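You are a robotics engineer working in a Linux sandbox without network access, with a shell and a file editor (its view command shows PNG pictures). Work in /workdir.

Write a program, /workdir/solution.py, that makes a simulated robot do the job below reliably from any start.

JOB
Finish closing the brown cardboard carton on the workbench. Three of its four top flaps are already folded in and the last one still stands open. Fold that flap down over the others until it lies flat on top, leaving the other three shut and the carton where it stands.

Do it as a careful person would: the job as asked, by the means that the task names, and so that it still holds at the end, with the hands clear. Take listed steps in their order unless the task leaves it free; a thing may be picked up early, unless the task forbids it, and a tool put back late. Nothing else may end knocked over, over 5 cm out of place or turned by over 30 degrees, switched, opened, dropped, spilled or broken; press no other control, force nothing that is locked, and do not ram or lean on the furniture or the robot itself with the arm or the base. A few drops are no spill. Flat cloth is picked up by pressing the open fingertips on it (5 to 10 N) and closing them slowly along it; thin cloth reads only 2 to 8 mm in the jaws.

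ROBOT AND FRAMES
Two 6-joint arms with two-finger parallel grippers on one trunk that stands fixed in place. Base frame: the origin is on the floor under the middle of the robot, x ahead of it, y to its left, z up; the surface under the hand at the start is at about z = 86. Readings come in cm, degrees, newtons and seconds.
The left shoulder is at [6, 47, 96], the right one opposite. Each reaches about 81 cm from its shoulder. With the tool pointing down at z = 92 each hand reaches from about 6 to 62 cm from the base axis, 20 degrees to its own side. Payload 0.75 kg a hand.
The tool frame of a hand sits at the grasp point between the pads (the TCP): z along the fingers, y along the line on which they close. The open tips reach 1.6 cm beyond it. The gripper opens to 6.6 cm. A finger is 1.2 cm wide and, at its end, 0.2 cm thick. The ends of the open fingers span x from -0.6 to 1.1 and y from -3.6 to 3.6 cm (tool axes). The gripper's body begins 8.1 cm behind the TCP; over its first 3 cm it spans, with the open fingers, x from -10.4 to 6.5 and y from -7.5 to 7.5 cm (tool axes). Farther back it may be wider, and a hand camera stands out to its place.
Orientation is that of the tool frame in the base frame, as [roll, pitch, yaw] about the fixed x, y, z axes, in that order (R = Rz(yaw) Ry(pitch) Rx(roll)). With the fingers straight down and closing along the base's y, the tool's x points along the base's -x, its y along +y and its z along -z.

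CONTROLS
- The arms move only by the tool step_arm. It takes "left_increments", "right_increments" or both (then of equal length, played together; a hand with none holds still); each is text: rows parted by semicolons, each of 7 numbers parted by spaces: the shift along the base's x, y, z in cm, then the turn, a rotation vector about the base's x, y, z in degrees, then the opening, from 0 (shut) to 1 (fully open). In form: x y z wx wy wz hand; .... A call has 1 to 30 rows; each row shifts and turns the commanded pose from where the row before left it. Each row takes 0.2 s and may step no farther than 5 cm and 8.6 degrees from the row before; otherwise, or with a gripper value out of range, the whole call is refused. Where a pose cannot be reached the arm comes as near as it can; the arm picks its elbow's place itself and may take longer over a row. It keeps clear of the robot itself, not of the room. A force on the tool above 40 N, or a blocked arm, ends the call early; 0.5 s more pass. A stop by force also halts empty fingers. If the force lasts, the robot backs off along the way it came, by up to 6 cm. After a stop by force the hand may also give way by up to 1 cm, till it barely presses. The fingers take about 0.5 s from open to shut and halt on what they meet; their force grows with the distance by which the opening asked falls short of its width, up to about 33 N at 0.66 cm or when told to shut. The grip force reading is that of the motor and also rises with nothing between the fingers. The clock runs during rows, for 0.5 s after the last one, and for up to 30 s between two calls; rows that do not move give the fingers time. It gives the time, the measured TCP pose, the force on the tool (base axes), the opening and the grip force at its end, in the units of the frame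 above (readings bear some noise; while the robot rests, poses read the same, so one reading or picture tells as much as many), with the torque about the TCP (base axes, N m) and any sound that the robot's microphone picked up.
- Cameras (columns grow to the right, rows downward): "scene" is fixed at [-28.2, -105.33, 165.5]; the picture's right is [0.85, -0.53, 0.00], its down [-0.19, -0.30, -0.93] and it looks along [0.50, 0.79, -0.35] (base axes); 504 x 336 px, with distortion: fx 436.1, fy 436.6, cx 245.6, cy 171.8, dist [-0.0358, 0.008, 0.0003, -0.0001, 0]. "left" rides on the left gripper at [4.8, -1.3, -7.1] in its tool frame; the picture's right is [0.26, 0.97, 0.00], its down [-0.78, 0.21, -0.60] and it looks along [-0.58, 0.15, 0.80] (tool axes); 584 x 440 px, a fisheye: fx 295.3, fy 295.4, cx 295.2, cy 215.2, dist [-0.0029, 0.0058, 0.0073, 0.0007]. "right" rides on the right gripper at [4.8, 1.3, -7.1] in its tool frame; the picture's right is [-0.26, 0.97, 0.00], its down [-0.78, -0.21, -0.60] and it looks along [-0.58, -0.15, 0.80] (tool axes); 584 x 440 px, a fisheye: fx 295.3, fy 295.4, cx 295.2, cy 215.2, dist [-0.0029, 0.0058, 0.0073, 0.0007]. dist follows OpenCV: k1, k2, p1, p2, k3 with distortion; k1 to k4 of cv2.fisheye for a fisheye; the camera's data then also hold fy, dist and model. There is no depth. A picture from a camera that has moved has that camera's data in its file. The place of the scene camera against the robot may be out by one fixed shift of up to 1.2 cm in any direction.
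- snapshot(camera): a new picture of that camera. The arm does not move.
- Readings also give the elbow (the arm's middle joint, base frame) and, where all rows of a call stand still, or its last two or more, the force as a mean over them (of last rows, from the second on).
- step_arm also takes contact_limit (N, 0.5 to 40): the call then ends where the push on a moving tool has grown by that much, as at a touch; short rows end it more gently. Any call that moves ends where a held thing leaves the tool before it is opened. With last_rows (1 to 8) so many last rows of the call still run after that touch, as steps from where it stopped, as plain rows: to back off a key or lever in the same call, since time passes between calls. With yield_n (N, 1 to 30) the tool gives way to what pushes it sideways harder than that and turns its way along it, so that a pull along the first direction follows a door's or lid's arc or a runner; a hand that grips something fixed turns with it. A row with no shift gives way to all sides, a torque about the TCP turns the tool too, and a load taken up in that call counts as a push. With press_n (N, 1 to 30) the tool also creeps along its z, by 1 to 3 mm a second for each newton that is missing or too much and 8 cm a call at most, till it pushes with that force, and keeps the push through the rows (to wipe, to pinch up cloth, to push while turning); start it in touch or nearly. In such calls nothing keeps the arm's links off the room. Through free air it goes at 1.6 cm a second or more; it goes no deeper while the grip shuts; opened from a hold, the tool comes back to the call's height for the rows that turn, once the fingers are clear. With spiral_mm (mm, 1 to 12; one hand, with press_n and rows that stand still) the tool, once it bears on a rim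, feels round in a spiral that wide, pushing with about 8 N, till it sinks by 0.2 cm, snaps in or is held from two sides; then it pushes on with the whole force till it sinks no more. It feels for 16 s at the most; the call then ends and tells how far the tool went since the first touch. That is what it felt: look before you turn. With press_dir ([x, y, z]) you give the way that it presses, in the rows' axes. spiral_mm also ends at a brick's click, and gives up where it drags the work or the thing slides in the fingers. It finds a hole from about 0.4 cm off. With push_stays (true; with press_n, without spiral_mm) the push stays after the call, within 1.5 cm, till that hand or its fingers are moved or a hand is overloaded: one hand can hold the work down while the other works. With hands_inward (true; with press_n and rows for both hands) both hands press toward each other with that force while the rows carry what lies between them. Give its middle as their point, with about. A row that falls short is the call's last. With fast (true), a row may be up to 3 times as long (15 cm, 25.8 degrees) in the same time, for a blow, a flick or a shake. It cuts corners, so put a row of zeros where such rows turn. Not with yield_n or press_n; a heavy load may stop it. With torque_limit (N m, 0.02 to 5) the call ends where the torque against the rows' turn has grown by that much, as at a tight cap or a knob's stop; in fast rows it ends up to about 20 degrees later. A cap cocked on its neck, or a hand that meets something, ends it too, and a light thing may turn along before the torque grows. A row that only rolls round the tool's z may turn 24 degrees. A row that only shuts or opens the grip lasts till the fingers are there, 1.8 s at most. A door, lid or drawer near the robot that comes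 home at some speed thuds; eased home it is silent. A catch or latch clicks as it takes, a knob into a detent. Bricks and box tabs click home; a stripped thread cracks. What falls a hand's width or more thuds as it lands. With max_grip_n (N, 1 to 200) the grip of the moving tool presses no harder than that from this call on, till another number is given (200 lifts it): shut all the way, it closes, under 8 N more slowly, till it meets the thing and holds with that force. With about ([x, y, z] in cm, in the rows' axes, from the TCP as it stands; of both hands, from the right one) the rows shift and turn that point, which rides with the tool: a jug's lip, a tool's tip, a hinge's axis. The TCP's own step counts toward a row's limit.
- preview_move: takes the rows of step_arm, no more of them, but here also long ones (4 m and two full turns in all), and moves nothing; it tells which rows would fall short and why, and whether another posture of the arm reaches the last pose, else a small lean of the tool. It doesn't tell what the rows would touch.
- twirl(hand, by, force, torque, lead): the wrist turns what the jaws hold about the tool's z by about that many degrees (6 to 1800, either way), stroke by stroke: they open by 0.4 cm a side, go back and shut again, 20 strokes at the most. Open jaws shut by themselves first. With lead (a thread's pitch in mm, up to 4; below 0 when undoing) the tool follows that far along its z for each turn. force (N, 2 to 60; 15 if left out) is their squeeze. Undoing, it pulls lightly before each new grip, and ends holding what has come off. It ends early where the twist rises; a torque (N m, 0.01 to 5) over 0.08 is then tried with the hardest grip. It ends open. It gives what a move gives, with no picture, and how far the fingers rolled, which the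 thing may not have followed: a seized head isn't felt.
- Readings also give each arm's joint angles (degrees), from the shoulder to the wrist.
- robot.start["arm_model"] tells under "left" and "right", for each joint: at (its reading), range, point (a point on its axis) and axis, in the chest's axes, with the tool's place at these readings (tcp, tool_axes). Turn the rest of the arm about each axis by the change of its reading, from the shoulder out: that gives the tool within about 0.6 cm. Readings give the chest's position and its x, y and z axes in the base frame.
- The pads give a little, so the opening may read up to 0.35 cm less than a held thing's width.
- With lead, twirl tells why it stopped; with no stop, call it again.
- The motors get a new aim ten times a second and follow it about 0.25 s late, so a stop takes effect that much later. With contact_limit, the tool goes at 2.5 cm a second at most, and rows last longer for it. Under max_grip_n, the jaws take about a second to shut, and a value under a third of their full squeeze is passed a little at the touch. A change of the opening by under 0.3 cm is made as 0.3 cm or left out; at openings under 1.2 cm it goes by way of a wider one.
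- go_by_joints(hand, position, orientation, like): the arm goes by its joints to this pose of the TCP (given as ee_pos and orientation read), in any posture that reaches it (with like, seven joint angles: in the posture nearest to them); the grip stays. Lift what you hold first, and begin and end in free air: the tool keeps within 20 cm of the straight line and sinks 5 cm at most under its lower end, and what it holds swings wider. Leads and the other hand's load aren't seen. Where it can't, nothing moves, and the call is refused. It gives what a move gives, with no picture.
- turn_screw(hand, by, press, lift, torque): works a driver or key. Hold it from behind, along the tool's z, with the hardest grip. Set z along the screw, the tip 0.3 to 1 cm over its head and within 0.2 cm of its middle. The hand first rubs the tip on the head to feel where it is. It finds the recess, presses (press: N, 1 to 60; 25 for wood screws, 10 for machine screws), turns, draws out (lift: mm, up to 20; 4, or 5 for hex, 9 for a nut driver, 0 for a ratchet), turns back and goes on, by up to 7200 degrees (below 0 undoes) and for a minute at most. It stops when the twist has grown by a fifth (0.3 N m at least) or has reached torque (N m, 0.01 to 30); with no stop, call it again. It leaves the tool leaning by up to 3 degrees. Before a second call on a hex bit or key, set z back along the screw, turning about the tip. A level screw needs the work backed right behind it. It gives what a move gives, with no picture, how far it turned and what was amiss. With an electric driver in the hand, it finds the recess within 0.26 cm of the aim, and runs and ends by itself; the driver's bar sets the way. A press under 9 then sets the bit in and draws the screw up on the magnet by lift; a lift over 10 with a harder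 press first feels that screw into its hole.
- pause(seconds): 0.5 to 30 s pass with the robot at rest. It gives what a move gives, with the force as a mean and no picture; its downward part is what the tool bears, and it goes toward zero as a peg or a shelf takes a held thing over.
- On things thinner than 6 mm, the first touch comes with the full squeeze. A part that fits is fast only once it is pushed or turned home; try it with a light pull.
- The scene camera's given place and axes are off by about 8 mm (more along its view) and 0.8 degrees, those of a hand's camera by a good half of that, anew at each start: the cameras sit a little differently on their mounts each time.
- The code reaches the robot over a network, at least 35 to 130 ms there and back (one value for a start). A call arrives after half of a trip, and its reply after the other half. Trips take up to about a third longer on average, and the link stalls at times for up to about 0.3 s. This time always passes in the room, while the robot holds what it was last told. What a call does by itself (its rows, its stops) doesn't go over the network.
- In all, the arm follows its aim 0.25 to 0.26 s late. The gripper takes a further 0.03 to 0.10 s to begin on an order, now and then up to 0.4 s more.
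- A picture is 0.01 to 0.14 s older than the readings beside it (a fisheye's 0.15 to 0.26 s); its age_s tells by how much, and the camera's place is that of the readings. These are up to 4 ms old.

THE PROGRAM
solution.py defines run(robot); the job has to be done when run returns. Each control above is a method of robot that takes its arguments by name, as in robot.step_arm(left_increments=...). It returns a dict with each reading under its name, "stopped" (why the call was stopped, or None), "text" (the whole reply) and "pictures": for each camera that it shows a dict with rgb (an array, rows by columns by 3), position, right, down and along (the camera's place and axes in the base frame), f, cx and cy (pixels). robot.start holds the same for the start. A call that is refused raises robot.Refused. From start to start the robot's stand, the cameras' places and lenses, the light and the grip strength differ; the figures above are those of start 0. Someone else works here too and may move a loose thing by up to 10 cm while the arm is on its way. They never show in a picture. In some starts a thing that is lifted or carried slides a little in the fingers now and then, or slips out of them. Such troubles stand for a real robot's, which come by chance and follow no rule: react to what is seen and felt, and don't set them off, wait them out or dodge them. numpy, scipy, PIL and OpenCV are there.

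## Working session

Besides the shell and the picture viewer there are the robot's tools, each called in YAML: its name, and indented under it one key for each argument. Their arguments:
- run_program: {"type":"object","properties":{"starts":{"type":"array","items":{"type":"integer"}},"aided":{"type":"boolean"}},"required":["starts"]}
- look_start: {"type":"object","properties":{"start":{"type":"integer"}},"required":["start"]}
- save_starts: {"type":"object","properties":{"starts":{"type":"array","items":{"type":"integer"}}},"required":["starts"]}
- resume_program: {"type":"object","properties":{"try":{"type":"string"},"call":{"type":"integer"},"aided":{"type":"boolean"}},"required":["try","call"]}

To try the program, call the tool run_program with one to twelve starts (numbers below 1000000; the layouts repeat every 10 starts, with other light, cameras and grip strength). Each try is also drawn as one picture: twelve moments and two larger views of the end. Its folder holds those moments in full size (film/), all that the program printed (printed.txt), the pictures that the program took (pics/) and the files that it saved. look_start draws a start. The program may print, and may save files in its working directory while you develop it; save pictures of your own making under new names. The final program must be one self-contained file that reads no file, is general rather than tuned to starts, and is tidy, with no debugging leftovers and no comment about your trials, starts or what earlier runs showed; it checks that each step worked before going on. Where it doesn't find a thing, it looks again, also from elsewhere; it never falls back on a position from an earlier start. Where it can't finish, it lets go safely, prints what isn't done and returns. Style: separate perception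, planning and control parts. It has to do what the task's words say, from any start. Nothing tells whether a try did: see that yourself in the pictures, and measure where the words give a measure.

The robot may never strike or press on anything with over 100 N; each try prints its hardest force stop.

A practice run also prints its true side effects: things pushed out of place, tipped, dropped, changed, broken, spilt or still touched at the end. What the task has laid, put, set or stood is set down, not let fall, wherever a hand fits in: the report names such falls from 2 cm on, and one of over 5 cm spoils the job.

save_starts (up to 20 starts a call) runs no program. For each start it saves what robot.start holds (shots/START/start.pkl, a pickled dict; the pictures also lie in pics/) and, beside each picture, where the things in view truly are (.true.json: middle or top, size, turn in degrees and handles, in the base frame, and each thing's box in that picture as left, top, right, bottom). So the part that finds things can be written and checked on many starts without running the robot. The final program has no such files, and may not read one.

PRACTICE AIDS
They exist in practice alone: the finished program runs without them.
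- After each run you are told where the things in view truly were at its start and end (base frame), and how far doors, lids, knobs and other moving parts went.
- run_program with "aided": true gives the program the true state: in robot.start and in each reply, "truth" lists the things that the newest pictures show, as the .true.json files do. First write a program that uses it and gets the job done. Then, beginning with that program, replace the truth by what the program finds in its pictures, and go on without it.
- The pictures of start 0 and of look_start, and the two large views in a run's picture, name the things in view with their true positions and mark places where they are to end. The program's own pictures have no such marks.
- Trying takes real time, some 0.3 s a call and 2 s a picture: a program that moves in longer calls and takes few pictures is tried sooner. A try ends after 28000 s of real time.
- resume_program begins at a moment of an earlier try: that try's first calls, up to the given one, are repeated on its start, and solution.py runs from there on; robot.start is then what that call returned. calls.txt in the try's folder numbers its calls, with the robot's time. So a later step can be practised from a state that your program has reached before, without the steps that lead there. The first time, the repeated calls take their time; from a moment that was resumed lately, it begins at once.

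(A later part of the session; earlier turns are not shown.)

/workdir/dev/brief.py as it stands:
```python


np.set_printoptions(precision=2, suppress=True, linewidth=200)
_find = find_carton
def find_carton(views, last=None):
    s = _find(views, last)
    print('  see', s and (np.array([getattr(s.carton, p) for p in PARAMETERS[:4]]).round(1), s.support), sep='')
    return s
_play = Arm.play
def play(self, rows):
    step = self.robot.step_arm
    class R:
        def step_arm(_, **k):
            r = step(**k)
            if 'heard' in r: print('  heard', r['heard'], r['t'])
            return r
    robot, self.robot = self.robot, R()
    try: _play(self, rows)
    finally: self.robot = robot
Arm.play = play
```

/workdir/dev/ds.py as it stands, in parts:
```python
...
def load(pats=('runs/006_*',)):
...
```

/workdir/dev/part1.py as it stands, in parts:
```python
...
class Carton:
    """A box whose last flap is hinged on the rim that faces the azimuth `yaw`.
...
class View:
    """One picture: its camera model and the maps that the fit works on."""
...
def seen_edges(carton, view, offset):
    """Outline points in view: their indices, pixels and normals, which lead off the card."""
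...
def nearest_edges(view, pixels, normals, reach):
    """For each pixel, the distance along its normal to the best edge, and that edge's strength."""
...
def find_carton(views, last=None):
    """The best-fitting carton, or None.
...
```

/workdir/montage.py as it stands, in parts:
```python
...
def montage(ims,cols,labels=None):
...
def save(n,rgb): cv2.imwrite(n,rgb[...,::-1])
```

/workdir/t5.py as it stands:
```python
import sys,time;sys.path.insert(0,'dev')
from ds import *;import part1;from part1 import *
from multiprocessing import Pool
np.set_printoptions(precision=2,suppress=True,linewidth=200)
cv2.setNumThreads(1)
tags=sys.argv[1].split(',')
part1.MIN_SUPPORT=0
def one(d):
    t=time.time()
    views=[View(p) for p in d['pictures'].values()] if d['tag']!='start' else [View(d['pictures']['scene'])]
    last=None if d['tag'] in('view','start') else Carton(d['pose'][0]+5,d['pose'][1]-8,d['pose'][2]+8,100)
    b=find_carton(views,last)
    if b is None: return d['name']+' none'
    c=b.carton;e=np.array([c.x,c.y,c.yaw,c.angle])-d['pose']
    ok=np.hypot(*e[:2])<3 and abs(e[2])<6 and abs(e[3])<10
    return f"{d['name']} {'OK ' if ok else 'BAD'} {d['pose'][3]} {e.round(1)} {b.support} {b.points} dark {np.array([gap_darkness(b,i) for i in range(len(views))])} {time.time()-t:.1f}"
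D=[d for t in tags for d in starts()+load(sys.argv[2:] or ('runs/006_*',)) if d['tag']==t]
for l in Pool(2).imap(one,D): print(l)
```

```bash
cd /workdir && python t5.py start,view 2>&1 | cut -c1-120; (cat dev/part1.py dev/part2.py dev/brief.py; echo "WHEN=['standoff','approach','mid','late']"; cat dev/shove.py) > solution.py; python -c "import solution"
```

```text
shot0 BAD 100.0 [-11.4 -28.3  -0.  -60. ] [0.37] [77] dark [0.24] 1.2
shot1 OK  100.0 [ 0.2 -1.7  0.6  9.2] [0.72] [146] dark [1.99] 1.1
shot2 OK  100.0 [-1.2  0.1 -0.5  5.9] [0.65] [106] dark [2.55] 1.0
shot3 OK  100.0 [ 0.4 -0.1 -0.8  1.8] [0.81] [108] dark [2.44] 1.0
shot4 OK  100.0 [ 1.  -0.5 -1.5  3.6] [0.74] [102] dark [inf] 1.0
shot5 OK  100.0 [-1.1  1.3  0.2  1.1] [0.74] [109] dark [2.3] 1.0
shot6 OK  100.0 [-0.7  0.9 -0.1  1.5] [0.77] [117] dark [2.38] 1.0
shot7 OK  100.0 [-0.5  0.5 -0.5 -0.4] [0.76] [109] dark [2.27] 1.0
shot8 OK  100.0 [-2.2 -0.3 -1.6 -0.6] [0.82] [109] dark [2.48] 1.0
shot9 OK  100.0 [0.6 1.3 0.2 2.1] [0.5] [175] dark [1.72] 1.1
shot10 OK  100.0 [0.3 0.3 0.1 3.8] [0.6] [171] dark [1.23] 1.1
shot11 BAD 100.0 [-2.7  2.8 -0.7 18.7] [0.58] [135] dark [1.37] 1.1
shot12 OK  100.0 [ 0.3 -0.3  0.2 -0.5] [0.51] [140] dark [1.89] 1.1
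shot13 OK  100.0 [ 0.6 -0.9 -0.   1.6] [0.79] [108] dark [2.45] 1.0
shot14 OK  100.0 [ 0.5 -1.  -0.6  3. ] [0.69] [106] dark [2.34] 1.0
shot15 OK  100.0 [-0.4  1.   0.9  0.6] [0.57] [141] dark [2.55] 1.0
shot16 OK  100.0 [ 1.2 -0.8 -0.   3.2] [0.62] [173] dark [1.65] 1.1
shot17 OK  100.0 [-0.3 -0.4 -1.3  0.4] [0.79] [109] dark [2.43] 1.0
shot18 OK  100.0 [ 0.  -1.1  2.3 -2. ] [0.46] [170] dark [1.85] 1.1
shot19 OK  100.0 [ 1.4 -1.6  0.6  5.7] [0.71] [108] dark [2.3] 1.0
006_start0:view OK  100.0 [ 0.2  0.2 -0.  -4. ] [0.46 0.66 0.71] [175 116  80] dark [1.94 2.05 0.01] 3.0
006_start1:view OK  100.0 [ 0.6 -0.1 -0.3 -2.3] [0.74 0.67 0.63] [151 117  85] dark [1.9  2.22 0.03] 3.0
006_start10:view OK  100.0 [ 0.7 -0.5 -0.5  0.6] [0.61 0.68 0.59] [171 114  80] dark [1.65 2.09 0.02] 2.9
006_start11:view OK  100.0 [-0.5  0.2 -0.4 -2. ] [0.65 0.69 0.69] [135 120  85] dark [0.64 2.21 0.02] 2.8
006_start12:view OK  100.0 [ 0.4 -0.3 -0.1 -0.6] [0.52 0.63 0.62] [142 106  85] dark [1.8  2.14 0.02] 3.1
006_start15:view OK  100.0 [ 0.3 -0.3  0.5  0.5] [0.55 0.58 0.63] [141 102  85] dark [2.5  2.24 0.02] 3.1
006_start2:view OK  100.0 [-0.3 -0.6 -0.8 -2. ] [0.69 0.64 0.71] [106 106  85] dark [2.43 2.25 0.02] 3.2
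006_start3:view OK  100.0 [ 0.3 -0.5 -1.2 -1.9] [0.77 0.65 0.68] [108 113  83] dark [2.39 1.97 0.02] 3.2
006_start5:view OK  100.0 [-0.2 -0.1 -0.1 -0.8] [0.71 0.64 0.58] [109 102  85] dark [2.22 2.16 0.03] 3.0
006_start6:view OK  100.0 [ 0.3 -0.  -0.8 -0.5] [0.77 0.68 0.7 ] [115 116  77] dark [2.34 2.05 0.01] 3.1
006_start7:view OK  100.0 [-0.4 -0.1 -0.2 -2.9] [0.75 0.63 0.72] [109 117  85] dark [2.28 2.26 0.02] 3.1
006_start8:view OK  100.0 [-0.7 -0.3 -1.2  1.9] [0.83 0.62 0.55] [109 106  85] dark [2.43 2.21 0.02] 3.1
```

run_program:
  starts: [30,31,32,33,34,35,36,37]
  aided: true

```text
start 30: the program ran to its end; ended at 100 s after 64 calls; force stops 0; side effects: carton was pushed out of place; picture: runs/009_start30/film.png
truly, at the start (base frame, cm): front carton flap middle [39.0, 1.6, 111.6], turned to 100.0 degrees (shut 0.0, open 255.0); back carton flap middle [39.0, -22.6, 104.2], turned to -0.0 degrees (shut 0.0, open 255.0); purple idler wheel bearing middle [30.0, 38.0, 88.6], slid to 0.0 (shut 0.0, open 0.7); pliers middle [28.3, 52.7, 86.8], turned -70.0 degrees; idler wheel middle [30.0, 38.0, 87.1], turned -180.0 degrees; printed spacer middle [30.0, -57.0, 86.9], turned -180.0 degrees; yellow idler wheel bearing middle [30.0, 30.0, 88.6], slid to 0.0 (shut 0.0, open 0.7); grey idler wheel bearing middle [38.0, 30.0, 88.6], slid to 0.0 (shut 0.0, open 0.7); idler wheel middle [30.0, 30.0, 87.1], turned -180.0 degrees; printed spacer middle [30.0, -65.0, 86.9], turned -180.0 degrees; right carton flap middle [29.4, -15.0, 104.2], turned to -0.0 degrees (shut 0.0, open 255.0); idler wheel middle [38.0, 30.0, 87.1], turned -180.0 degrees; mini printer load button middle [54.2, 45.7, 90.5], slid to -0.0 (shut 0.0, open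 0.3); printed spacer middle [38.0, -65.0, 86.9], turned 180.0 degrees; mini printer home button middle [54.2, 49.1, 90.5], slid to -0.0 (shut 0.0, open 0.3); mini printer print button middle [54.2, 42.3, 90.5], slid to -0.0 (shut 0.0, open 0.3)
truly, at the end (base frame, cm): front carton flap middle [40.5, 0.1, 104.2], turned to -0.0 degrees (shut 0.0, open 255.0); back carton flap middle [38.3, -15.0, 104.2], turned to -0.0 degrees (shut 0.0, open 255.0); purple idler wheel bearing middle [30.0, 38.0, 88.6], slid to 0.0 (shut 0.0, open 0.7); yellow idler wheel bearing middle [30.0, 30.0, 88.6], slid to 0.0 (shut 0.0, open 0.7); right carton flap middle [29.9, -6.1, 104.2], turned to -0.0 degrees (shut 0.0, open 255.0); idler wheel middle [30.0, 38.0, 87.1], turned -180.0 degrees; grey idler wheel bearing middle [38.0, 30.0, 88.6], slid to 0.0 (shut 0.0, open 0.7); idler wheel middle [30.0, 30.0, 87.1], turned -180.0 degrees
truly, parts that move: front carton flap turns from 0 (shut) to 255 (open) degrees: 100 at the start, -0 to 100 on the way, -0 at the end; back carton flap turns from 0 (shut) to 255 (open) degrees: -0 at the start, -0 to -0 on the way, -0 at the end; purple idler wheel bearing slides from 0 (shut) to 7 (open) mm: 0 at the start, 0 to 0 on the way, 0 at the end; yellow idler wheel bearing slides from 0 (shut) to 7 (open) mm: 0 at the start, 0 to 0 on the way, 0 at the end; grey idler wheel bearing slides from 0 (shut) to 7 (open) mm: 0 at the start, 0 to 0 on the way, 0 at the end; right carton flap turns from 0 (shut) to 255 (open) degrees: -0 at the start, -0 to -0 on the way, -0 at the end; mini printer load button slides from 0 (shut) to 3 (open) mm: -0 at the start, -0 to -0 on the way, -0 at the end; mini printer home button slides from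 0 (shut) to 3 (open) mm: -0 at the start, -0 to -0 on the way, -0 at the end
when standoff
  see(array([ 41.2, -14.2,  90.8, 101. ]), array([0.48]))
  see(array([ 39.8, -16.4,  90.9,  98.4]), array([0.68, 0.66, 0.49]))
SHOVED A 9.4 -4.2 (array([39.47, -7.45]), np.float64(82.0), 100.0)
  see(array([ 40. ,  -7.8,  81.3, 100.7]), array([0.55, 0.63, 0.47]))
Backing off: the carton has moved
  see(array([40.1, -8.5, 81. , 95.8]), array([0.67, 0.64, 0.46]))
  see(array([39.7, -8. , 82. , 99.2]), array([0.62, 0.66, 0.46]))
  see(array([39.8, -9. , 81.7, 63.9]), array([0.62, 0.4 ]))
  see(array([39.6, -8.4, 81.3,  0.1]), array([0.69, 0.59, 0.4 ]))
Done: the last flap lies flat on the carton and the hands are clear.
END (array([39.47, -7.45]), np.float64(82.0), -0.0)

start 31: the program ran to its end; ended at 116 s after 70 calls; force stops 0; side effects: carton was pushed out of place; picture: runs/009_start31/film.png
truly, at the start (base frame, cm): front carton flap middle [44.0, 1.6, 111.6], turned to 100.0 degrees (shut 0.0, open 255.0); purple idler wheel bearing middle [35.0, 38.0, 88.6], slid to 0.0 (shut 0.0, open 0.7); pliers middle [33.3, 52.7, 86.8], turned -70.0 degrees; back carton flap middle [44.0, -22.6, 104.2], turned to -0.0 degrees (shut 0.0, open 255.0); idler wheel middle [35.0, 38.0, 87.1], turned -180.0 degrees; printed spacer middle [35.0, -57.0, 86.9], turned -180.0 degrees; yellow idler wheel bearing middle [35.0, 30.0, 88.6], slid to 0.0 (shut 0.0, open 0.7); idler wheel middle [35.0, 30.0, 87.1], turned -180.0 degrees; right carton flap middle [34.4, -15.0, 104.2], turned to -0.0 degrees (shut 0.0, open 255.0); printed spacer middle [35.0, -65.0, 86.9], turned -180.0 degrees; grey idler wheel bearing middle [43.0, 30.0, 88.6], slid to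 0.0 (shut 0.0, open 0.7); wire brush middle [34.0, 73.0, 88.0], turned -80.0 degrees; idler wheel middle [43.0, 30.0, 87.1], turned -180.0 degrees; printed spacer middle [43.0, -65.0, 86.9], turned 180.0 degrees; sample spool middle [47.5, 67.0, 88.1], turned -70.0 degrees; mini printer load button middle [59.2, 45.7, 90.5], slid to -0.0 (shut 0.0, open 0.3)
truly, at the end (base frame, cm): front carton flap middle [45.2, -2.1, 104.2], turned to -0.0 degrees (shut 0.0, open 255.0); back carton flap middle [43.5, -17.2, 104.2], turned to -0.0 degrees (shut 0.0, open 255.0); purple idler wheel bearing middle [35.0, 38.0, 88.6], slid to 0.0 (shut 0.0, open 0.7); right carton flap middle [34.8, -8.6, 104.2], turned to -0.0 degrees (shut 0.0, open 255.0); yellow idler wheel bearing middle [35.0, 30.0, 88.6], slid to 0.0 (shut 0.0, open 0.7); idler wheel middle [35.0, 38.0, 87.1], turned -180.0 degrees; idler wheel middle [35.0, 30.0, 87.1], turned -180.0 degrees; pliers middle [33.3, 52.7, 86.8], turned -70.0 degrees; grey idler wheel bearing middle [43.0, 30.0, 88.6], slid to 0.0 (shut 0.0, open 0.7)
truly, parts that move: front carton flap turns from 0 (shut) to 255 (open) degrees: 100 at the start, -0 to 100 on the way, -0 at the end; purple idler wheel bearing slides from 0 (shut) to 7 (open) mm: 0 at the start, 0 to 0 on the way, 0 at the end; back carton flap turns from 0 (shut) to 255 (open) degrees: -0 at the start, -0 to -0 on the way, -0 at the end; yellow idler wheel bearing slides from 0 (shut) to 7 (open) mm: 0 at the start, 0 to 0 on the way, 0 at the end; right carton flap turns from 0 (shut) to 255 (open) degrees: -0 at the start, -0 to -0 on the way, -0 at the end; grey idler wheel bearing slides from 0 (shut) to 7 (open) mm: 0 at the start, 0 to 0 on the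 way, 0 at the end; mini printer load button slides from 0 (shut) to 3 (open) mm: -0 at the start, -0 to -0 on the way, -0 at the end; black damper foot rubber cap slides from 0 (shut) to 7 (open) mm: -0 at the start, -0 to -0 on the way, -0 at the end
when mid
  see(array([ 43.7, -13.9,  91.2,  99. ]), array([0.69]))
  see(array([ 44.2, -14.7,  90.3,  98.9]), array([0.58, 0.68, 0.69]))
  see(array([ 44.1, -15.1,  90.9, 103.4]), array([0.53, 0.68, 0.69]))
cannot shove D
SHOVED A 7.4 -4.4 (array([44.33, -9.55]), np.float64(83.7), 37.5)
  see(array([43.9, -9.2, 85. , 30. ]), array([0.61, 0.63]))
Backing off: the carton has moved
  see(array([44.2, -9.8, 84.6,  0.1]), array([0.53, 0.55, 0.59]))
  see(array([44.3, -9.6, 84.3, 38.1]), array([0.71, 0.43, 0.49]))
  see(array([43.9, -9.2, 84.8, 30. ]), array([0.62, 0.63]))
  heard thud 97.9
  see(array([44.1, -9.5, 84.4,  0. ]), array([0.62, 0.6 , 0.68]))
Done: the last flap lies flat on the carton and the hands are clear.
END (array([44.33, -9.55]), np.float64(83.7), -0.0)

start 32: the program ran to its end; ended at 148 s after 100 calls; force stops 0; side effects: none; picture: runs/009_start32/film.png
truly, at the start (base frame, cm): front carton flap middle [39.0, -3.4, 111.6], turned to 100.0 degrees (shut 0.0, open 255.0); back carton flap middle [39.0, -27.6, 104.2], turned to -0.0 degrees (shut 0.0, open 255.0); pliers middle [28.3, 47.7, 86.8], turned -70.0 degrees; right carton flap middle [29.4, -20.0, 104.2], turned to -0.0 degrees (shut 0.0, open 255.0); purple idler wheel bearing middle [30.0, 33.0, 88.6], slid to 0.0 (shut 0.0, open 0.7); idler wheel middle [30.0, 33.0, 87.1], turned -180.0 degrees; printed spacer middle [30.0, -62.0, 86.9], turned -180.0 degrees; wire brush middle [29.0, 68.0, 88.0],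 turned -80.0 degrees; sample spool middle [42.5, 62.0, 88.1], turned -70.0 degrees; left carton flap middle [48.6, -20.0, 104.2], turned to -0.0 degrees (shut 0.0, open 255.0); yellow idler wheel bearing middle [30.0, 25.0, 88.6], slid to 0.0 (shut 0.0, open 0.7); mini printer home button middle [54.2, 44.1, 90.5], slid to -0.0 (shut 0.0, open 0.3); black damper foot rubber cap middle [52.0, -43.0, 88.6], slid to -0.0 (shut 0.0, open 0.7); mini printer load button middle [54.2, 40.7, 90.5], slid to -0.0 (shut 0.0, open 0.3); grey idler wheel bearing middle [38.0, 25.0, 88.6], slid to 0.0 (shut 0.0, open 0.7); idler wheel middle [30.0, 25.0, 87.1], turned -180.0 degrees
truly, at the end (base frame, cm): front carton flap middle [39.5, -5.6, 109.0], turned to 38.5 degrees (shut 0.0, open 255.0); back carton flap middle [38.9, -22.6, 104.2], turned to -0.0 degrees (shut 0.0, open 255.0); right carton flap middle [29.5, -14.6, 104.2], turned to -0.0 degrees (shut 0.0, open 255.0); left carton flap middle [48.7, -15.3, 104.2], turned to -0.0 degrees (shut 0.0, open 255.0); purple idler wheel bearing middle [30.0, 33.0, 88.6], slid to 0.0 (shut 0.0, open 0.7); idler wheel middle [30.0, 33.0, 87.1], turned -180.0 degrees; pliers middle [28.3, 47.7, 86.8], turned -70.0 degrees; yellow idler wheel bearing middle [30.0, 25.0, 88.6], slid to 0.0 (shut 0.0, open 0.7)
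truly, parts that move: front carton flap turns from 0 (shut) to 255 (open) degrees: 100 at the start, 38.5 to 100 on the way, 38.5 at the end; back carton flap turns from 0 (shut) to 255 (open) degrees: -0 at the start, -0 to -0 on the way, -0 at the end; right carton flap turns from 0 (shut) to 255 (open) degrees: -0 at the start, -0 to -0 on the way, -0 at the end; purple idler wheel bearing slides from 0 (shut) to 7 (open) mm: 0 at the start, 0 to 0 on the way, 0 at the end; left carton flap turns from 0 (shut) to 255 (open) degrees: -0 at the start, -0 to -0 on the way, -0 at the end; yellow idler wheel bearing slides from 0 (shut) to 7 (open) mm: 0 at the start, 0 to 0 on the way, 0 at the end; mini printer home button slides from 0 (shut) to 3 (open) mm: -0 at the start, -0 to -0 on the way, -0 at the end; black damper foot rubber cap slides from 0 (shut) to 7 (open) mm: -0 at the start, -0 to -0 on the way, -0 at the end
when approach
  see(array([ 39.7, -19.7,  89.4,  99.9]), array([0.47]))
  see(array([ 39.4, -20.9,  89.4, 100.7]), array([0.57, 0.69, 0.45]))
  see(array([ 40. , -20.6,  88.4, 101.5]), array([0.62, 0.67, 0.45]))
SHOVED A 6.3 3.5 (array([ 39.24, -15.  ]), np.float64(88.3), 100.0)
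  see(array([ 38.8, -15.8,  87.2,   0. ]), array([0.56, 0.41]))
Backing off: the carton has moved
  see(array([ 39.1, -15.8,  87.4,  34.1]), array([0.7 , 0.64, 0.38]))
  seeNone
Backing off: the carton went out of sight
  see(array([ 39.2, -15.8,  87.4,  34.6]), array([0.71, 0.65, 0.4 ]))
  seeNone
Backing off: the carton went out of sight
  see(array([ 39.2, -15.8,  87.4,  38. ]), array([0.77, 0.42, 0.46]))
  seeNone
Backing off: the carton went out of sight
  see(array([ 39.2, -15.8,  87.4,  35.4]), array([0.75, 0.56, 0.44]))
  seeNone
Backing off: the carton went out of sight
  see(array([ 39.2, -15.9,  87.4,  38. ]), array([0.78, 0.41, 0.46]))
Not done: the last flap was not seen lying flat on the carton.
END (array([ 39.24, -15.  ]), np.float64(88.3), 38.5)

start 33: the program ran to its end; ended at 111 s after 68 calls; force stops 0; side effects: none; picture: runs/009_start33/film.png
truly, at the start (base frame, cm): front carton flap middle [39.0, 1.6, 111.6], turned to 100.0 degrees (shut 0.0, open 255.0); back carton flap middle [39.0, -22.6, 104.2], turned to -0.0 degrees (shut 0.0, open 255.0); purple idler wheel bearing middle [30.0, 38.0, 88.6], slid to 0.0 (shut 0.0, open 0.7); pliers middle [28.3, 52.7, 86.8], turned -70.0 degrees; idler wheel middle [30.0, 38.0, 87.1], turned -180.0 degrees; printed spacer middle [30.0, -57.0, 86.9], turned -180.0 degrees; yellow idler wheel bearing middle [30.0, 30.0, 88.6], slid to 0.0 (shut 0.0, open 0.7); grey idler wheel bearing middle [38.0, 30.0, 88.6], slid to 0.0 (shut 0.0, open 0.7); idler wheel middle [30.0, 30.0, 87.1], turned -180.0 degrees; printed spacer middle [30.0, -65.0, 86.9], turned -180.0 degrees; right carton flap middle [29.4, -15.0, 104.2], turned to -0.0 degrees (shut 0.0, open 255.0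); idler wheel middle [38.0, 30.0, 87.1], turned -180.0 degrees; printed spacer middle [38.0, -65.0, 86.9], turned 180.0 degrees; mini printer load button middle [54.2, 45.7, 90.5], slid to -0.0 (shut 0.0, open 0.3); mini printer home button middle [54.2, 49.1, 90.5], slid to -0.0 (shut 0.0, open 0.3); mini printer print button middle [54.2, 42.3, 90.5], slid to -0.0 (shut 0.0, open 0.3)
truly, at the end (base frame, cm): front carton flap middle [39.3, -2.5, 104.2], turned to -0.0 degrees (shut 0.0, open 255.0); back carton flap middle [39.1, -17.7, 104.2], turned to -0.0 degrees (shut 0.0, open 255.0); right carton flap middle [29.6, -10.0, 104.2], turned to -0.0 degrees (shut 0.0, open 255.0); purple idler wheel bearing middle [30.0, 38.0, 88.6], slid to 0.0 (shut 0.0, open 0.7); yellow idler wheel bearing middle [30.0, 30.0, 88.6], slid to 0.0 (shut 0.0, open 0.7); idler wheel middle [30.0, 38.0, 87.1], turned -180.0 degrees; grey idler wheel bearing middle [38.0, 30.0, 88.6], slid to 0.0 (shut 0.0, open 0.7); idler wheel middle [30.0, 30.0, 87.1], turned -180.0 degrees
truly, parts that move: front carton flap turns from 0 (shut) to 255 (open) degrees: 100 at the start, -0 to 100 on the way, -0 at the end; back carton flap turns from 0 (shut) to 255 (open) degrees: -0 at the start, -0 to -0 on the way, -0 at the end; purple idler wheel bearing slides from 0 (shut) to 7 (open) mm: 0 at the start, 0 to 0 on the way, 0 at the end; yellow idler wheel bearing slides from 0 (shut) to 7 (open) mm: 0 at the start, 0 to 0 on the way, 0 at the end; grey idler wheel bearing slides from 0 (shut) to 7 (open) mm: 0 at the start, 0 to 0 on the way, 0 at the end; right carton flap turns from 0 (shut) to 255 (open) degrees: -0 at the start, -0 to -0 on the way, -0 at the end; mini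 printer load button slides from 0 (shut) to 3 (open) mm: -0 at the start, -0 to -0 on the way, -0 at the end; mini printer home button slides from 0 (shut) to 3 (open) mm: -0 at the start, -0 to -0 on the way, -0 at the end
when mid
  see(array([ 38.3, -13.5,  91.1, 100.9]), array([0.71]))
  see(array([ 39.3, -15.5,  90.4,  96. ]), array([0.63, 0.66, 0.71]))
  see(array([ 39.2, -15.5,  90.6, 100. ]), array([0.56, 0.66, 0.72]))
SHOVED A 6.3 -0.0 (array([ 39.25, -10.1 ]), np.float64(89.4), 37.3)
  see(array([ 38.4, -10.1,  90.2,  30. ]), array([0.68, 0.62]))
Backing off: the carton has moved
  see(array([ 38.9, -10.7,  89.6,   0.1]), array([0.55, 0.6 , 0.61]))
  see(array([ 39.2, -11. ,  89.8,  40.3]), array([0.77, 0.44, 0.49]))
  see(array([ 38.1, -10.3,  90.3,   0.5]), array([0.61, 0.62]))
  heard thud 94.3
  see(array([ 39. , -10.5,  89.5,   0.7]), array([0.67, 0.69, 0.68]))
Done: the last flap lies flat on the carton and the hands are clear.
END (array([ 39.25, -10.1 ]), np.float64(89.4), -0.0)

start 34: the program ran to its end; ended at 112 s after 71 calls; force stops 0; side effects: carton was pushed out of place; picture: runs/009_start34/film.png
truly, at the start (base frame, cm): front carton flap middle [44.0, 1.6, 111.6], turned to 100.0 degrees (shut 0.0, open 255.0); purple idler wheel bearing middle [35.0, 38.0, 88.6], slid to 0.0 (shut 0.0, open 0.7); pliers middle [33.3, 52.7, 86.8], turned -70.0 degrees; back carton flap middle [44.0, -22.6, 104.2], turned to -0.0 degrees (shut 0.0, open 255.0); idler wheel middle [35.0, 38.0, 87.1], turned -180.0 degrees; printed spacer middle [35.0, -57.0, 86.9], turned -180.0 degrees; yellow idler wheel bearing middle [35.0, 30.0, 88.6], slid to 0.0 (shut 0.0, open 0.7); idler wheel middle [35.0, 30.0, 87.1],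 turned -180.0 degrees; right carton flap middle [34.4, -15.0, 104.2], turned to -0.0 degrees (shut 0.0, open 255.0); printed spacer middle [35.0, -65.0, 86.9], turned -180.0 degrees; grey idler wheel bearing middle [43.0, 30.0, 88.6], slid to 0.0 (shut 0.0, open 0.7); idler wheel middle [43.0, 30.0, 87.1], turned -180.0 degrees; wire brush middle [34.0, 73.0, 88.0], turned -80.0 degrees; printed spacer middle [43.0, -65.0, 86.9], turned 180.0 degrees; sample spool middle [47.5, 67.0, 88.1], turned -70.0 degrees; mini printer load button middle [59.2, 45.7, 90.5], slid to -0.0 (shut 0.0, open 0.3)
truly, at the end (base frame, cm): front carton flap middle [45.1, -1.0, 104.2], turned to -0.0 degrees (shut 0.0, open 255.0); back carton flap middle [44.1, -16.2, 104.2], turned to -0.0 degrees (shut 0.0, open 255.0); purple idler wheel bearing middle [35.0, 38.0, 88.6], slid to 0.0 (shut 0.0, open 0.7); right carton flap middle [35.0, -8.0, 104.2], turned to -0.0 degrees (shut 0.0, open 255.0); yellow idler wheel bearing middle [35.0, 30.0, 88.6], slid to 0.0 (shut 0.0, open 0.7); idler wheel middle [35.0, 38.0, 87.1], turned -180.0 degrees; idler wheel middle [35.0, 30.0, 87.1], turned -180.0 degrees; pliers middle [33.3, 52.7, 86.8], turned -70.0 degrees
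truly, parts that move: front carton flap turns from 0 (shut) to 255 (open) degrees: 100 at the start, -0 to 100 on the way, -0 at the end; purple idler wheel bearing slides from 0 (shut) to 7 (open) mm: 0 at the start, 0 to 0 on the way, 0 at the end; back carton flap turns from 0 (shut) to 255 (open) degrees: -0 at the start, -0 to -0 on the way, -0 at the end; yellow idler wheel bearing slides from 0 (shut) to 7 (open) mm: 0 at the start, 0 to 0 on the way, 0 at the end; right carton flap turns from 0 (shut) to 255 (open) degrees: -0 at the start, -0 to -0 on the way, -0 at the end; grey idler wheel bearing slides from 0 (shut) to 7 (open) mm: 0 at the start, 0 to 0 on the way, 0 at the end; mini printer load button slides from 0 (shut) to 3 (open) mm: -0 at the start, -0 to -0 on the way, -0 at the end; black damper foot rubber cap slides from 0 (shut) to 7 (open) mm: -0 at the start, -0 to -0 on the way, -0 at the end
when mid
  see(array([ 44.1, -14.4,  91. , 100. ]), array([0.54]))
  see(array([ 44.4, -14.7,  89.9, 100. ]), array([0.57, 0.67, 0.49]))
  see(array([ 44. , -14.6,  90.5, 100.4]), array([0.57, 0.67, 0.51]))
cannot shove D
SHOVED A 7.8 -1.1 (array([44.54, -8.7 ]), np.float64(86.0), 38.0)
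  see(array([44. , -8.3, 87.9, 30. ]), array([0.63, 0.51]))
Backing off: the carton has moved
  see(array([44. , -8.3, 87. , 39.8]), array([0.62, 0.42, 0.45]))
  see(array([44.3, -8.6, 86.5, 38.8]), array([0.63, 0.42, 0.45]))
  see(array([43.9, -8.4, 87.1, 30. ]), array([0.64, 0.47]))
  see(array([44.2, -8. , 86.7,  0. ]), array([0.59, 0.6 , 0.52]))
Done: the last flap lies flat on the carton and the hands are clear.
END (array([44.54, -8.6 ]), np.float64(86.0), -0.0)

start 35: the program ran to its end; ended at 79 s after 50 calls; force stops 0; side effects: carton was pushed out of place; picture: runs/009_start35/film.png
truly, at the start (base frame, cm): front carton flap middle [39.0, -3.4, 111.6], turned to 100.0 degrees (shut 0.0, open 255.0); back carton flap middle [39.0, -27.6, 104.2], turned to -0.0 degrees (shut 0.0, open 255.0); right carton flap middle [29.4, -20.0, 104.2], turned to -0.0 degrees (shut 0.0, open 255.0); pliers middle [28.3, 47.7, 86.8], turned -70.0 degrees; purple idler wheel bearing middle [30.0, 33.0, 88.6], slid to 0.0 (shut 0.0, open 0.7); idler wheel middle [30.0, 33.0, 87.1], turned -180.0 degrees; printed spacer middle [30.0, -62.0, 86.9], turned -180.0 degrees; wire brush middle [29.0, 68.0, 88.0], turned -80.0 degrees; sample spool middle [42.5, 62.0, 88.1], turned -70.0 degrees; left carton flap middle [48.6, -20.0, 104.2], turned to -0.0 degrees (shut 0.0, open 255.0); yellow idler wheel bearing middle [30.0, 25.0, 88.6], slid to 0.0 (shut 0.0, open 0.7); mini printer home button middle [54.2, 44.1, 90.5], slid to -0.0 (shut 0.0, open 0.3); black damper foot rubber cap middle [52.0, -43.0, 88.6], slid to -0.0 (shut 0.0, open 0.7); mini printer load button middle [54.2, 40.7, 90.5], slid to -0.0 (shut 0.0, open 0.3); grey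 idler wheel bearing middle [38.0, 25.0, 88.6], slid to 0.0 (shut 0.0, open 0.7); idler wheel middle [30.0, 25.0, 87.1], turned -180.0 degrees
truly, at the end (base frame, cm): front carton flap middle [39.9, -6.6, 104.2], turned to -0.0 degrees (shut 0.0, open 255.0); back carton flap middle [39.1, -21.8, 104.2], turned to -0.0 degrees (shut 0.0, open 255.0); right carton flap middle [29.9, -13.7, 104.2], turned to -0.0 degrees (shut 0.0, open 255.0); purple idler wheel bearing middle [30.0, 33.0, 88.6], slid to 0.0 (shut 0.0, open 0.7); left carton flap middle [49.1, -14.7, 104.2], turned to -0.0 degrees (shut 0.0, open 255.0); idler wheel middle [30.0, 33.0, 87.1], turned -180.0 degrees; pliers middle [28.3, 47.7, 86.8], turned -70.0 degrees; yellow idler wheel bearing middle [30.0, 25.0, 88.6], slid to 0.0 (shut 0.0, open 0.7)
truly, parts that move: front carton flap turns from 0 (shut) to 255 (open) degrees: 100 at the start, -0 to 100 on the way, -0 at the end; back carton flap turns from 0 (shut) to 255 (open) degrees: -0 at the start, -0 to -0 on the way, -0 at the end; right carton flap turns from 0 (shut) to 255 (open) degrees: -0 at the start, -0 to -0 on the way, -0 at the end; purple idler wheel bearing slides from 0 (shut) to 7 (open) mm: 0 at the start, 0 to 0 on the way, 0 at the end; left carton flap turns from 0 (shut) to 255 (open) degrees: -0 at the start, -0 to -0 on the way, -0 at the end; yellow idler wheel bearing slides from 0 (shut) to 7 (open) mm: 0 at the start, 0 to 0 on the way, 0 at the end; mini printer home button slides from 0 (shut) to 3 (open) mm: -0 at the start, -0 to -0 on the way, -0 at the end; black damper foot rubber cap slides from 0 (shut) to 7 (open) mm: -0 at the start, -0 to -0 on the way, -0 at the end
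when late
  see(array([ 39.2, -18.1,  88.9, 108.4]), array([0.69]))
  see(array([ 39.4, -19.7,  88.9,  98.9]), array([0.59, 0.64, 0.62]))
  see(array([ 39.3, -19.8,  89.4, 102.5]), array([0.62, 0.66, 0.64]))
  see(array([ 39. , -19.2,  88.7,  65.1]), array([0.56, 0.6 ]))
cannot shove D
SHOVED A 7.4 -0.5 (array([ 39.54, -14.3 ]), np.float64(87.1), 35.8)
  see(array([ 39.5, -13.8,  87.4,   1.3]), array([0.67, 0.51, 0.66]))
Done: the last flap lies flat on the carton and the hands are clear.
END (array([ 39.54, -14.3 ]), np.float64(87.1), -0.0)

start 36: the program ran to its end; ended at 118 s after 73 calls; force stops 0; side effects: carton was pushed out of place; picture: runs/009_start36/film.png
truly, at the start (base frame, cm): front carton flap middle [39.0, 1.6, 111.6], turned to 100.0 degrees (shut 0.0, open 255.0); back carton flap middle [39.0, -22.6, 104.2], turned to -0.0 degrees (shut 0.0, open 255.0); purple idler wheel bearing middle [30.0, 38.0, 88.6], slid to 0.0 (shut 0.0, open 0.7); pliers middle [28.3, 52.7, 86.8], turned -70.0 degrees; idler wheel middle [30.0, 38.0, 87.1], turned -180.0 degrees; printed spacer middle [30.0, -57.0, 86.9], turned -180.0 degrees; yellow idler wheel bearing middle [30.0, 30.0, 88.6], slid to 0.0 (shut 0.0, open 0.7); grey idler wheel bearing middle [38.0, 30.0, 88.6], slid to 0.0 (shut 0.0, open 0.7); idler wheel middle [30.0, 30.0, 87.1], turned -180.0 degrees; printed spacer middle [30.0, -65.0, 86.9], turned -180.0 degrees; right carton flap middle [29.4, -15.0, 104.2], turned to -0.0 degrees (shut 0.0, open 255.0); idler wheel middle [38.0, 30.0, 87.1], turned -180.0 degrees; printed spacer middle [38.0, -65.0, 86.9], turned 180.0 degrees; mini printer load button middle [54.2, 45.7, 90.5], slid to -0.0 (shut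 0.0, open 0.3); mini printer home button middle [54.2, 49.1, 90.5], slid to -0.0 (shut 0.0, open 0.3); mini printer print button middle [54.2, 42.3, 90.5], slid to -0.0 (shut 0.0, open 0.3)
truly, at the end (base frame, cm): front carton flap middle [39.7, 0.7, 104.2], turned to -0.0 degrees (shut 0.0, open 255.0); back carton flap middle [39.3, -14.5, 104.2], turned to -0.0 degrees (shut 0.0, open 255.0); purple idler wheel bearing middle [30.0, 38.0, 88.6], slid to 0.0 (shut 0.0, open 0.7); right carton flap middle [29.9, -6.7, 104.2], turned to -0.0 degrees (shut 0.0, open 255.0); yellow idler wheel bearing middle [30.0, 30.0, 88.6], slid to 0.0 (shut 0.0, open 0.7); idler wheel middle [30.0, 38.0, 87.1], turned -180.0 degrees
truly, parts that move: front carton flap turns from 0 (shut) to 255 (open) degrees: 100 at the start, -0 to 100 on the way, -0 at the end; back carton flap turns from 0 (shut) to 255 (open) degrees: -0 at the start, -0 to -0 on the way, -0 at the end; purple idler wheel bearing slides from 0 (shut) to 7 (open) mm: 0 at the start, 0 to 0 on the way, 0 at the end; yellow idler wheel bearing slides from 0 (shut) to 7 (open) mm: 0 at the start, 0 to 0 on the way, 0 at the end; grey idler wheel bearing slides from 0 (shut) to 7 (open) mm: 0 at the start, 0 to 0 on the way, 0 at the end; right carton flap turns from 0 (shut) to 255 (open) degrees: -0 at the start, -0 to -0 on the way, -0 at the end; mini printer load button slides from 0 (shut) to 3 (open) mm: -0 at the start, -0 to -0 on the way, -0 at the end; mini printer home button slides from 0 (shut) to 3 (open) mm: -0 at the start, -0 to -0 on the way, -0 at the end
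when approach
  see(array([ 38.7, -15.1,  87.6, 101.3]), array([0.77]))
  see(array([ 39.5, -14.8,  88.6,  99. ]), array([0.74, 0.63, 0.73]))
  see(array([ 39. , -14.7,  88.8, 100.2]), array([0.66, 0.65, 0.74]))
cannot shove D
SHOVED A 9.1 5.2 (array([39.44, -6.9 ]), np.float64(88.3), 100.0)
  see(array([40.1, -7.5, 88.3, 30. ]), array([0.59, 0.61]))
Backing off: the carton has moved
  see(array([39.8, -7. , 88.2,  0. ]), array([0.47, 0.56, 0.59]))
  see(array([39.8, -6.9, 87.9, 26.9]), array([0.37, 0.57, 0.71]))
  see(array([39.8, -7.2, 88.1, 26.9]), array([0.57, 0.71]))
  see(array([39.6, -6.7, 88.3,  0.2]), array([0.63, 0.6 , 0.73]))
Done: the last flap lies flat on the carton and the hands are clear.
END (array([39.44, -6.9 ]), np.float64(88.3), -0.0)

start 37: the program ran to its end; ended at 127 s after 78 calls; force stops 0; side effects: carton was pushed out of place; picture: runs/009_start37/film.png
truly, at the start (base frame, cm): front carton flap middle [44.0, 1.6, 111.6], turned to 100.0 degrees (shut 0.0, open 255.0); purple idler wheel bearing middle [35.0, 38.0, 88.6], slid to 0.0 (shut 0.0, open 0.7); pliers middle [33.3, 52.7, 86.8], turned -70.0 degrees; back carton flap middle [44.0, -22.6, 104.2], turned to -0.0 degrees (shut 0.0, open 255.0); idler wheel middle [35.0, 38.0, 87.1], turned -180.0 degrees; printed spacer middle [35.0, -57.0, 86.9], turned -180.0 degrees; yellow idler wheel bearing middle [35.0, 30.0, 88.6], slid to 0.0 (shut 0.0, open 0.7); idler wheel middle [35.0, 30.0, 87.1], turned -180.0 degrees; right carton flap middle [34.4, -15.0, 104.2], turned to -0.0 degrees (shut 0.0, open 255.0); printed spacer middle [35.0, -65.0, 86.9], turned -180.0 degrees; grey idler wheel bearing middle [43.0, 30.0, 88.6], slid to 0.0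 (shut 0.0, open 0.7); wire brush middle [34.0, 73.0, 88.0], turned -80.0 degrees; idler wheel middle [43.0, 30.0, 87.1], turned -180.0 degrees; printed spacer middle [43.0, -65.0, 86.9], turned 180.0 degrees; sample spool middle [47.5, 67.0, 88.1], turned -70.0 degrees; mini printer load button middle [59.2, 45.7, 90.5], slid to -0.0 (shut 0.0, open 0.3)
truly, at the end (base frame, cm): front carton flap middle [45.1, -0.1, 104.2], turned to -0.0 degrees (shut 0.0, open 255.0); back carton flap middle [43.9, -15.2, 104.2], turned to -0.0 degrees (shut 0.0, open 255.0); purple idler wheel bearing middle [35.0, 38.0, 88.6], slid to 0.0 (shut 0.0, open 0.7); yellow idler wheel bearing middle [35.0, 30.0, 88.6], slid to 0.0 (shut 0.0, open 0.7); idler wheel middle [35.0, 38.0, 87.1], turned -180.0 degrees; right carton flap middle [34.9, -6.9, 104.2], turned to -0.0 degrees (shut 0.0, open 255.0); idler wheel middle [35.0, 30.0, 87.1], turned -180.0 degrees; pliers middle [33.3, 52.7, 86.8], turned -70.0 degrees; grey idler wheel bearing middle [43.0, 30.0, 88.6], slid to 0.0 (shut 0.0, open 0.7)
truly, parts that move: front carton flap turns from 0 (shut) to 255 (open) degrees: 100 at the start, -0 to 100 on the way, -0 at the end; purple idler wheel bearing slides from 0 (shut) to 7 (open) mm: 0 at the start, 0 to 0 on the way, 0 at the end; back carton flap turns from 0 (shut) to 255 (open) degrees: -0 at the start, -0 to -0 on the way, -0 at the end; yellow idler wheel bearing slides from 0 (shut) to 7 (open) mm: 0 at the start, 0 to 0 on the way, 0 at the end; right carton flap turns from 0 (shut) to 255 (open) degrees: -0 at the start, -0 to -0 on the way, -0 at the end; grey idler wheel bearing slides from 0 (shut) to 7 (open) mm: 0 at the start, 0 to 0 on the way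, 0 at the end; mini printer load button slides from 0 (shut) to 3 (open) mm: -0 at the start, -0 to -0 on the way, -0 at the end; black damper foot rubber cap slides from 0 (shut) to 7 (open) mm: -0 at the start, -0 to -0 on the way, -0 at the end
when late
  see(array([ 44. , -15.7,  89.1, 108. ]), array([0.67]))
  see(array([ 44.3, -15.7,  89. , 102.4]), array([0.55, 0.68, 0.64]))
  see(array([ 44.3, -15.7,  89.6, 102.7]), array([0.59, 0.66, 0.67]))
  see(array([ 44.2, -15.9,  89.3,  57.9]), array([0.61, 0.64]))
cannot shove D
SHOVED A 9.0 -2.1 (array([44.58, -7.8 ]), np.float64(85.4), 31.3)
  see(array([44.6, -8.2, 85.6,  5.7]), array([0.6 , 0.66, 0.68]))
  see(array([44.7, -8.1, 85.6,  6.2]), array([0.61, 0.66, 0.68]))
  see(array([44.5, -8.3, 85.8,  5.8]), array([0.66, 0.72]))
  heard thud 110.4
  see(array([44.8, -8.3, 85.5,  0.1]), array([0.63, 0.56, 0.65]))
Done: the last flap lies flat on the carton and the hands are clear.
END (array([44.48, -7.7 ]), np.float64(85.4), -0.0)
```

```bash
cd /workdir && ls runs/009_start32/pics | tr '\n' ' '; echo; cat montage.py; grep snapshot runs/009_start32/calls.txt | tr '\n' ';'
```

```text
000_left.json 000_left.png 000_right.json 000_right.png 000_scene.json 000_scene.png 001_scene.json 001_scene.png 010_left.json 010_left.png 011_right.json 011_right.png 012_scene.json 012_scene.png 018_left.json 018_left.png 019_right.json 019_right.png 020_scene.json 020_scene.png 021_scene.json 021_scene.png 031_scene.json 031_scene.png 035_right.json 035_right.png 036_scene.json 036_scene.png 044_left.json 044_left.png 045_right.json 045_right.png 046_scene.json 046_scene.png 051_left.json 051_left.png 052_right.json 052_right.png 053_scene.json 053_scene.png 062_left.json 062_left.png 063_right.json 063_right.png 064_scene.json 064_scene.png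 069_left.json 069_left.png 070_right.json 070_right.png 071_scene.json 071_scene.png 080_left.json 080_left.png 081_right.json 081_right.png 082_scene.json 082_scene.png 087_left.json 087_left.png 088_right.json 088_right.png 089_scene.json 089_scene.png 097_left.json 097_left.png 098_right.json 098_right.png 099_scene.json 099_scene.png 104_left.json 104_left.png 105_right.json 105_right.png 106_scene.json 106_scene.png 114_left.json 114_left.png 115_right.json 115_right.png 116_scene.json 116_scene.png 117_scene.json 117_scene.png 
import sys,pickle,numpy as np,cv2
def montage(ims,cols,labels=None):
    h,w=ims[0].shape[:2]
    rows=(len(ims)+cols-1)//cols
    M=np.zeros((rows*h,cols*w,3),np.uint8)
    for i,im in enumerate(ims):
        im=np.ascontiguousarray(im).copy()
        if labels: cv2.putText(im,str(labels[i]),(5,20),0,0.7,(255,0,0),2)
        M[i//cols*h:i//cols*h+im.shape[0],i%cols*w:i%cols*w+im.shape[1]]=im
    return M
def save(n,rgb): cv2.imwrite(n,rgb[...,::-1])
1 0.1 s snapshot;8 12.3 s snapshot;9 12.4 s snapshot;10 12.4 s snapshot;15 21.1 s snapshot;16 21.2 s snapshot;17 21.3 s snapshot;18 24.8 s snapshot;26 41.5 s snapshot;29 48.5 s snapshot;30 48.5 s snapshot;37 60.5 s snapshot;38 60.6 s snapshot;39 60.7 s snapshot;43 69.2 s snapshot;44 69.3 s snapshot;45 69.3 s snapshot;52 80.9 s snapshot;53 81.0 s snapshot;54 81.0 s snapshot;58 89.9 s snapshot;59 90.0 s snapshot;60 90.0 s snapshot;67 101.7 s snapshot;68 101.8 s snapshot;69 101.9 s snapshot;73 111.0 s snapshot;74 111.0 s snapshot;75 111.3 s snapshot;82 123.0 s snapshot;83 123.1 s snapshot;84 123.2 s snapshot;88 132.2 s snapshot;89 132.2 s snapshot;90 132.3 s snapshot;97 144.2 s snapshot;98 144.2 s snapshot;99 144.3 s snapshot;100 147.5 s snapshot;
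```

```bash
cd /workdir && cat > t6.py <<'E'
import sys,json;sys.path.insert(0,'dev')
import part1;from part1 import *
from montage import *
np.set_printoptions(precision=2,suppress=True,linewidth=200)
def pic(run,n):
    import glob
    f=glob.glob(f'runs/{run}/pics/{n:03d}_*.png')[0]
    d=json.load(open(f[:-3]+'json'));d['rgb']=cv2.imread(f)[...,::-1]
    return d
def draw(s):
    ims=[]
    for v,o in zip(s.views,s.offsets):
        im=np.zeros((440,584,3),np.uint8);r=np.array(v.picture['rgb']);im[:r.shape[0],:r.shape[1]]=r
        idx,px,nm=seen_edges(s.carton,v,o)
        if len(idx):
            miss,st=nearest_edges(v,px,nm,4)
            for p,m,t in zip(px,miss,st):
                g=t*(abs(m)<=1.5)
                cv2.circle(im,tuple(int(round(x)) for x in p),2,(int(255*(1-g)),int(255*g),0),-1)
        ims.append(im)
    return ims
if __name__=='__main__':
    part1.MIN_SUPPORT=0
    ims=[]
    for n in (44,51,62):
        s=find_carton([View(pic('009_start32',n+i)) for i in range(3)],Carton(39,-15,88,60))
        print(s.carton,s.support,s.points);ims+=draw(s)
    save('m.png',montage(ims,3))
E
python t6.py
```

```text
Carton(x=np.float64(39.14515377091562), y=np.float64(-15.79714426996859), yaw=np.float64(87.43643130376572), angle=np.float64(34.06474676579994), length=np.float64(33.84468136617499), width=np.float64(29.767016123295257), height=np.float64(17.99524855985003)) [0.7  0.64 0.38] [ 85  73 160]
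Carton(x=np.float64(39.454454715229176), y=np.float64(-16.490218082310136), yaw=np.float64(86.82487446255712), angle=np.float64(42.46869153270599), length=np.float64(33.96639719644305), width=np.float64(29.8262132120018), height=np.float64(18.064517794072362)) [0.64 0.42 0.43] [ 57 113 140]
Carton(x=np.float64(39.20649695370391), y=np.float64(-15.822493855999593), yaw=np.float64(87.39691177318264), angle=np.float64(34.631133910270535), length=np.float64(33.83358667470558), width=np.float64(29.753152537268345), height=np.float64(18.00830219927121)) [0.71 0.65 0.4 ] [ 85  73 148]
```

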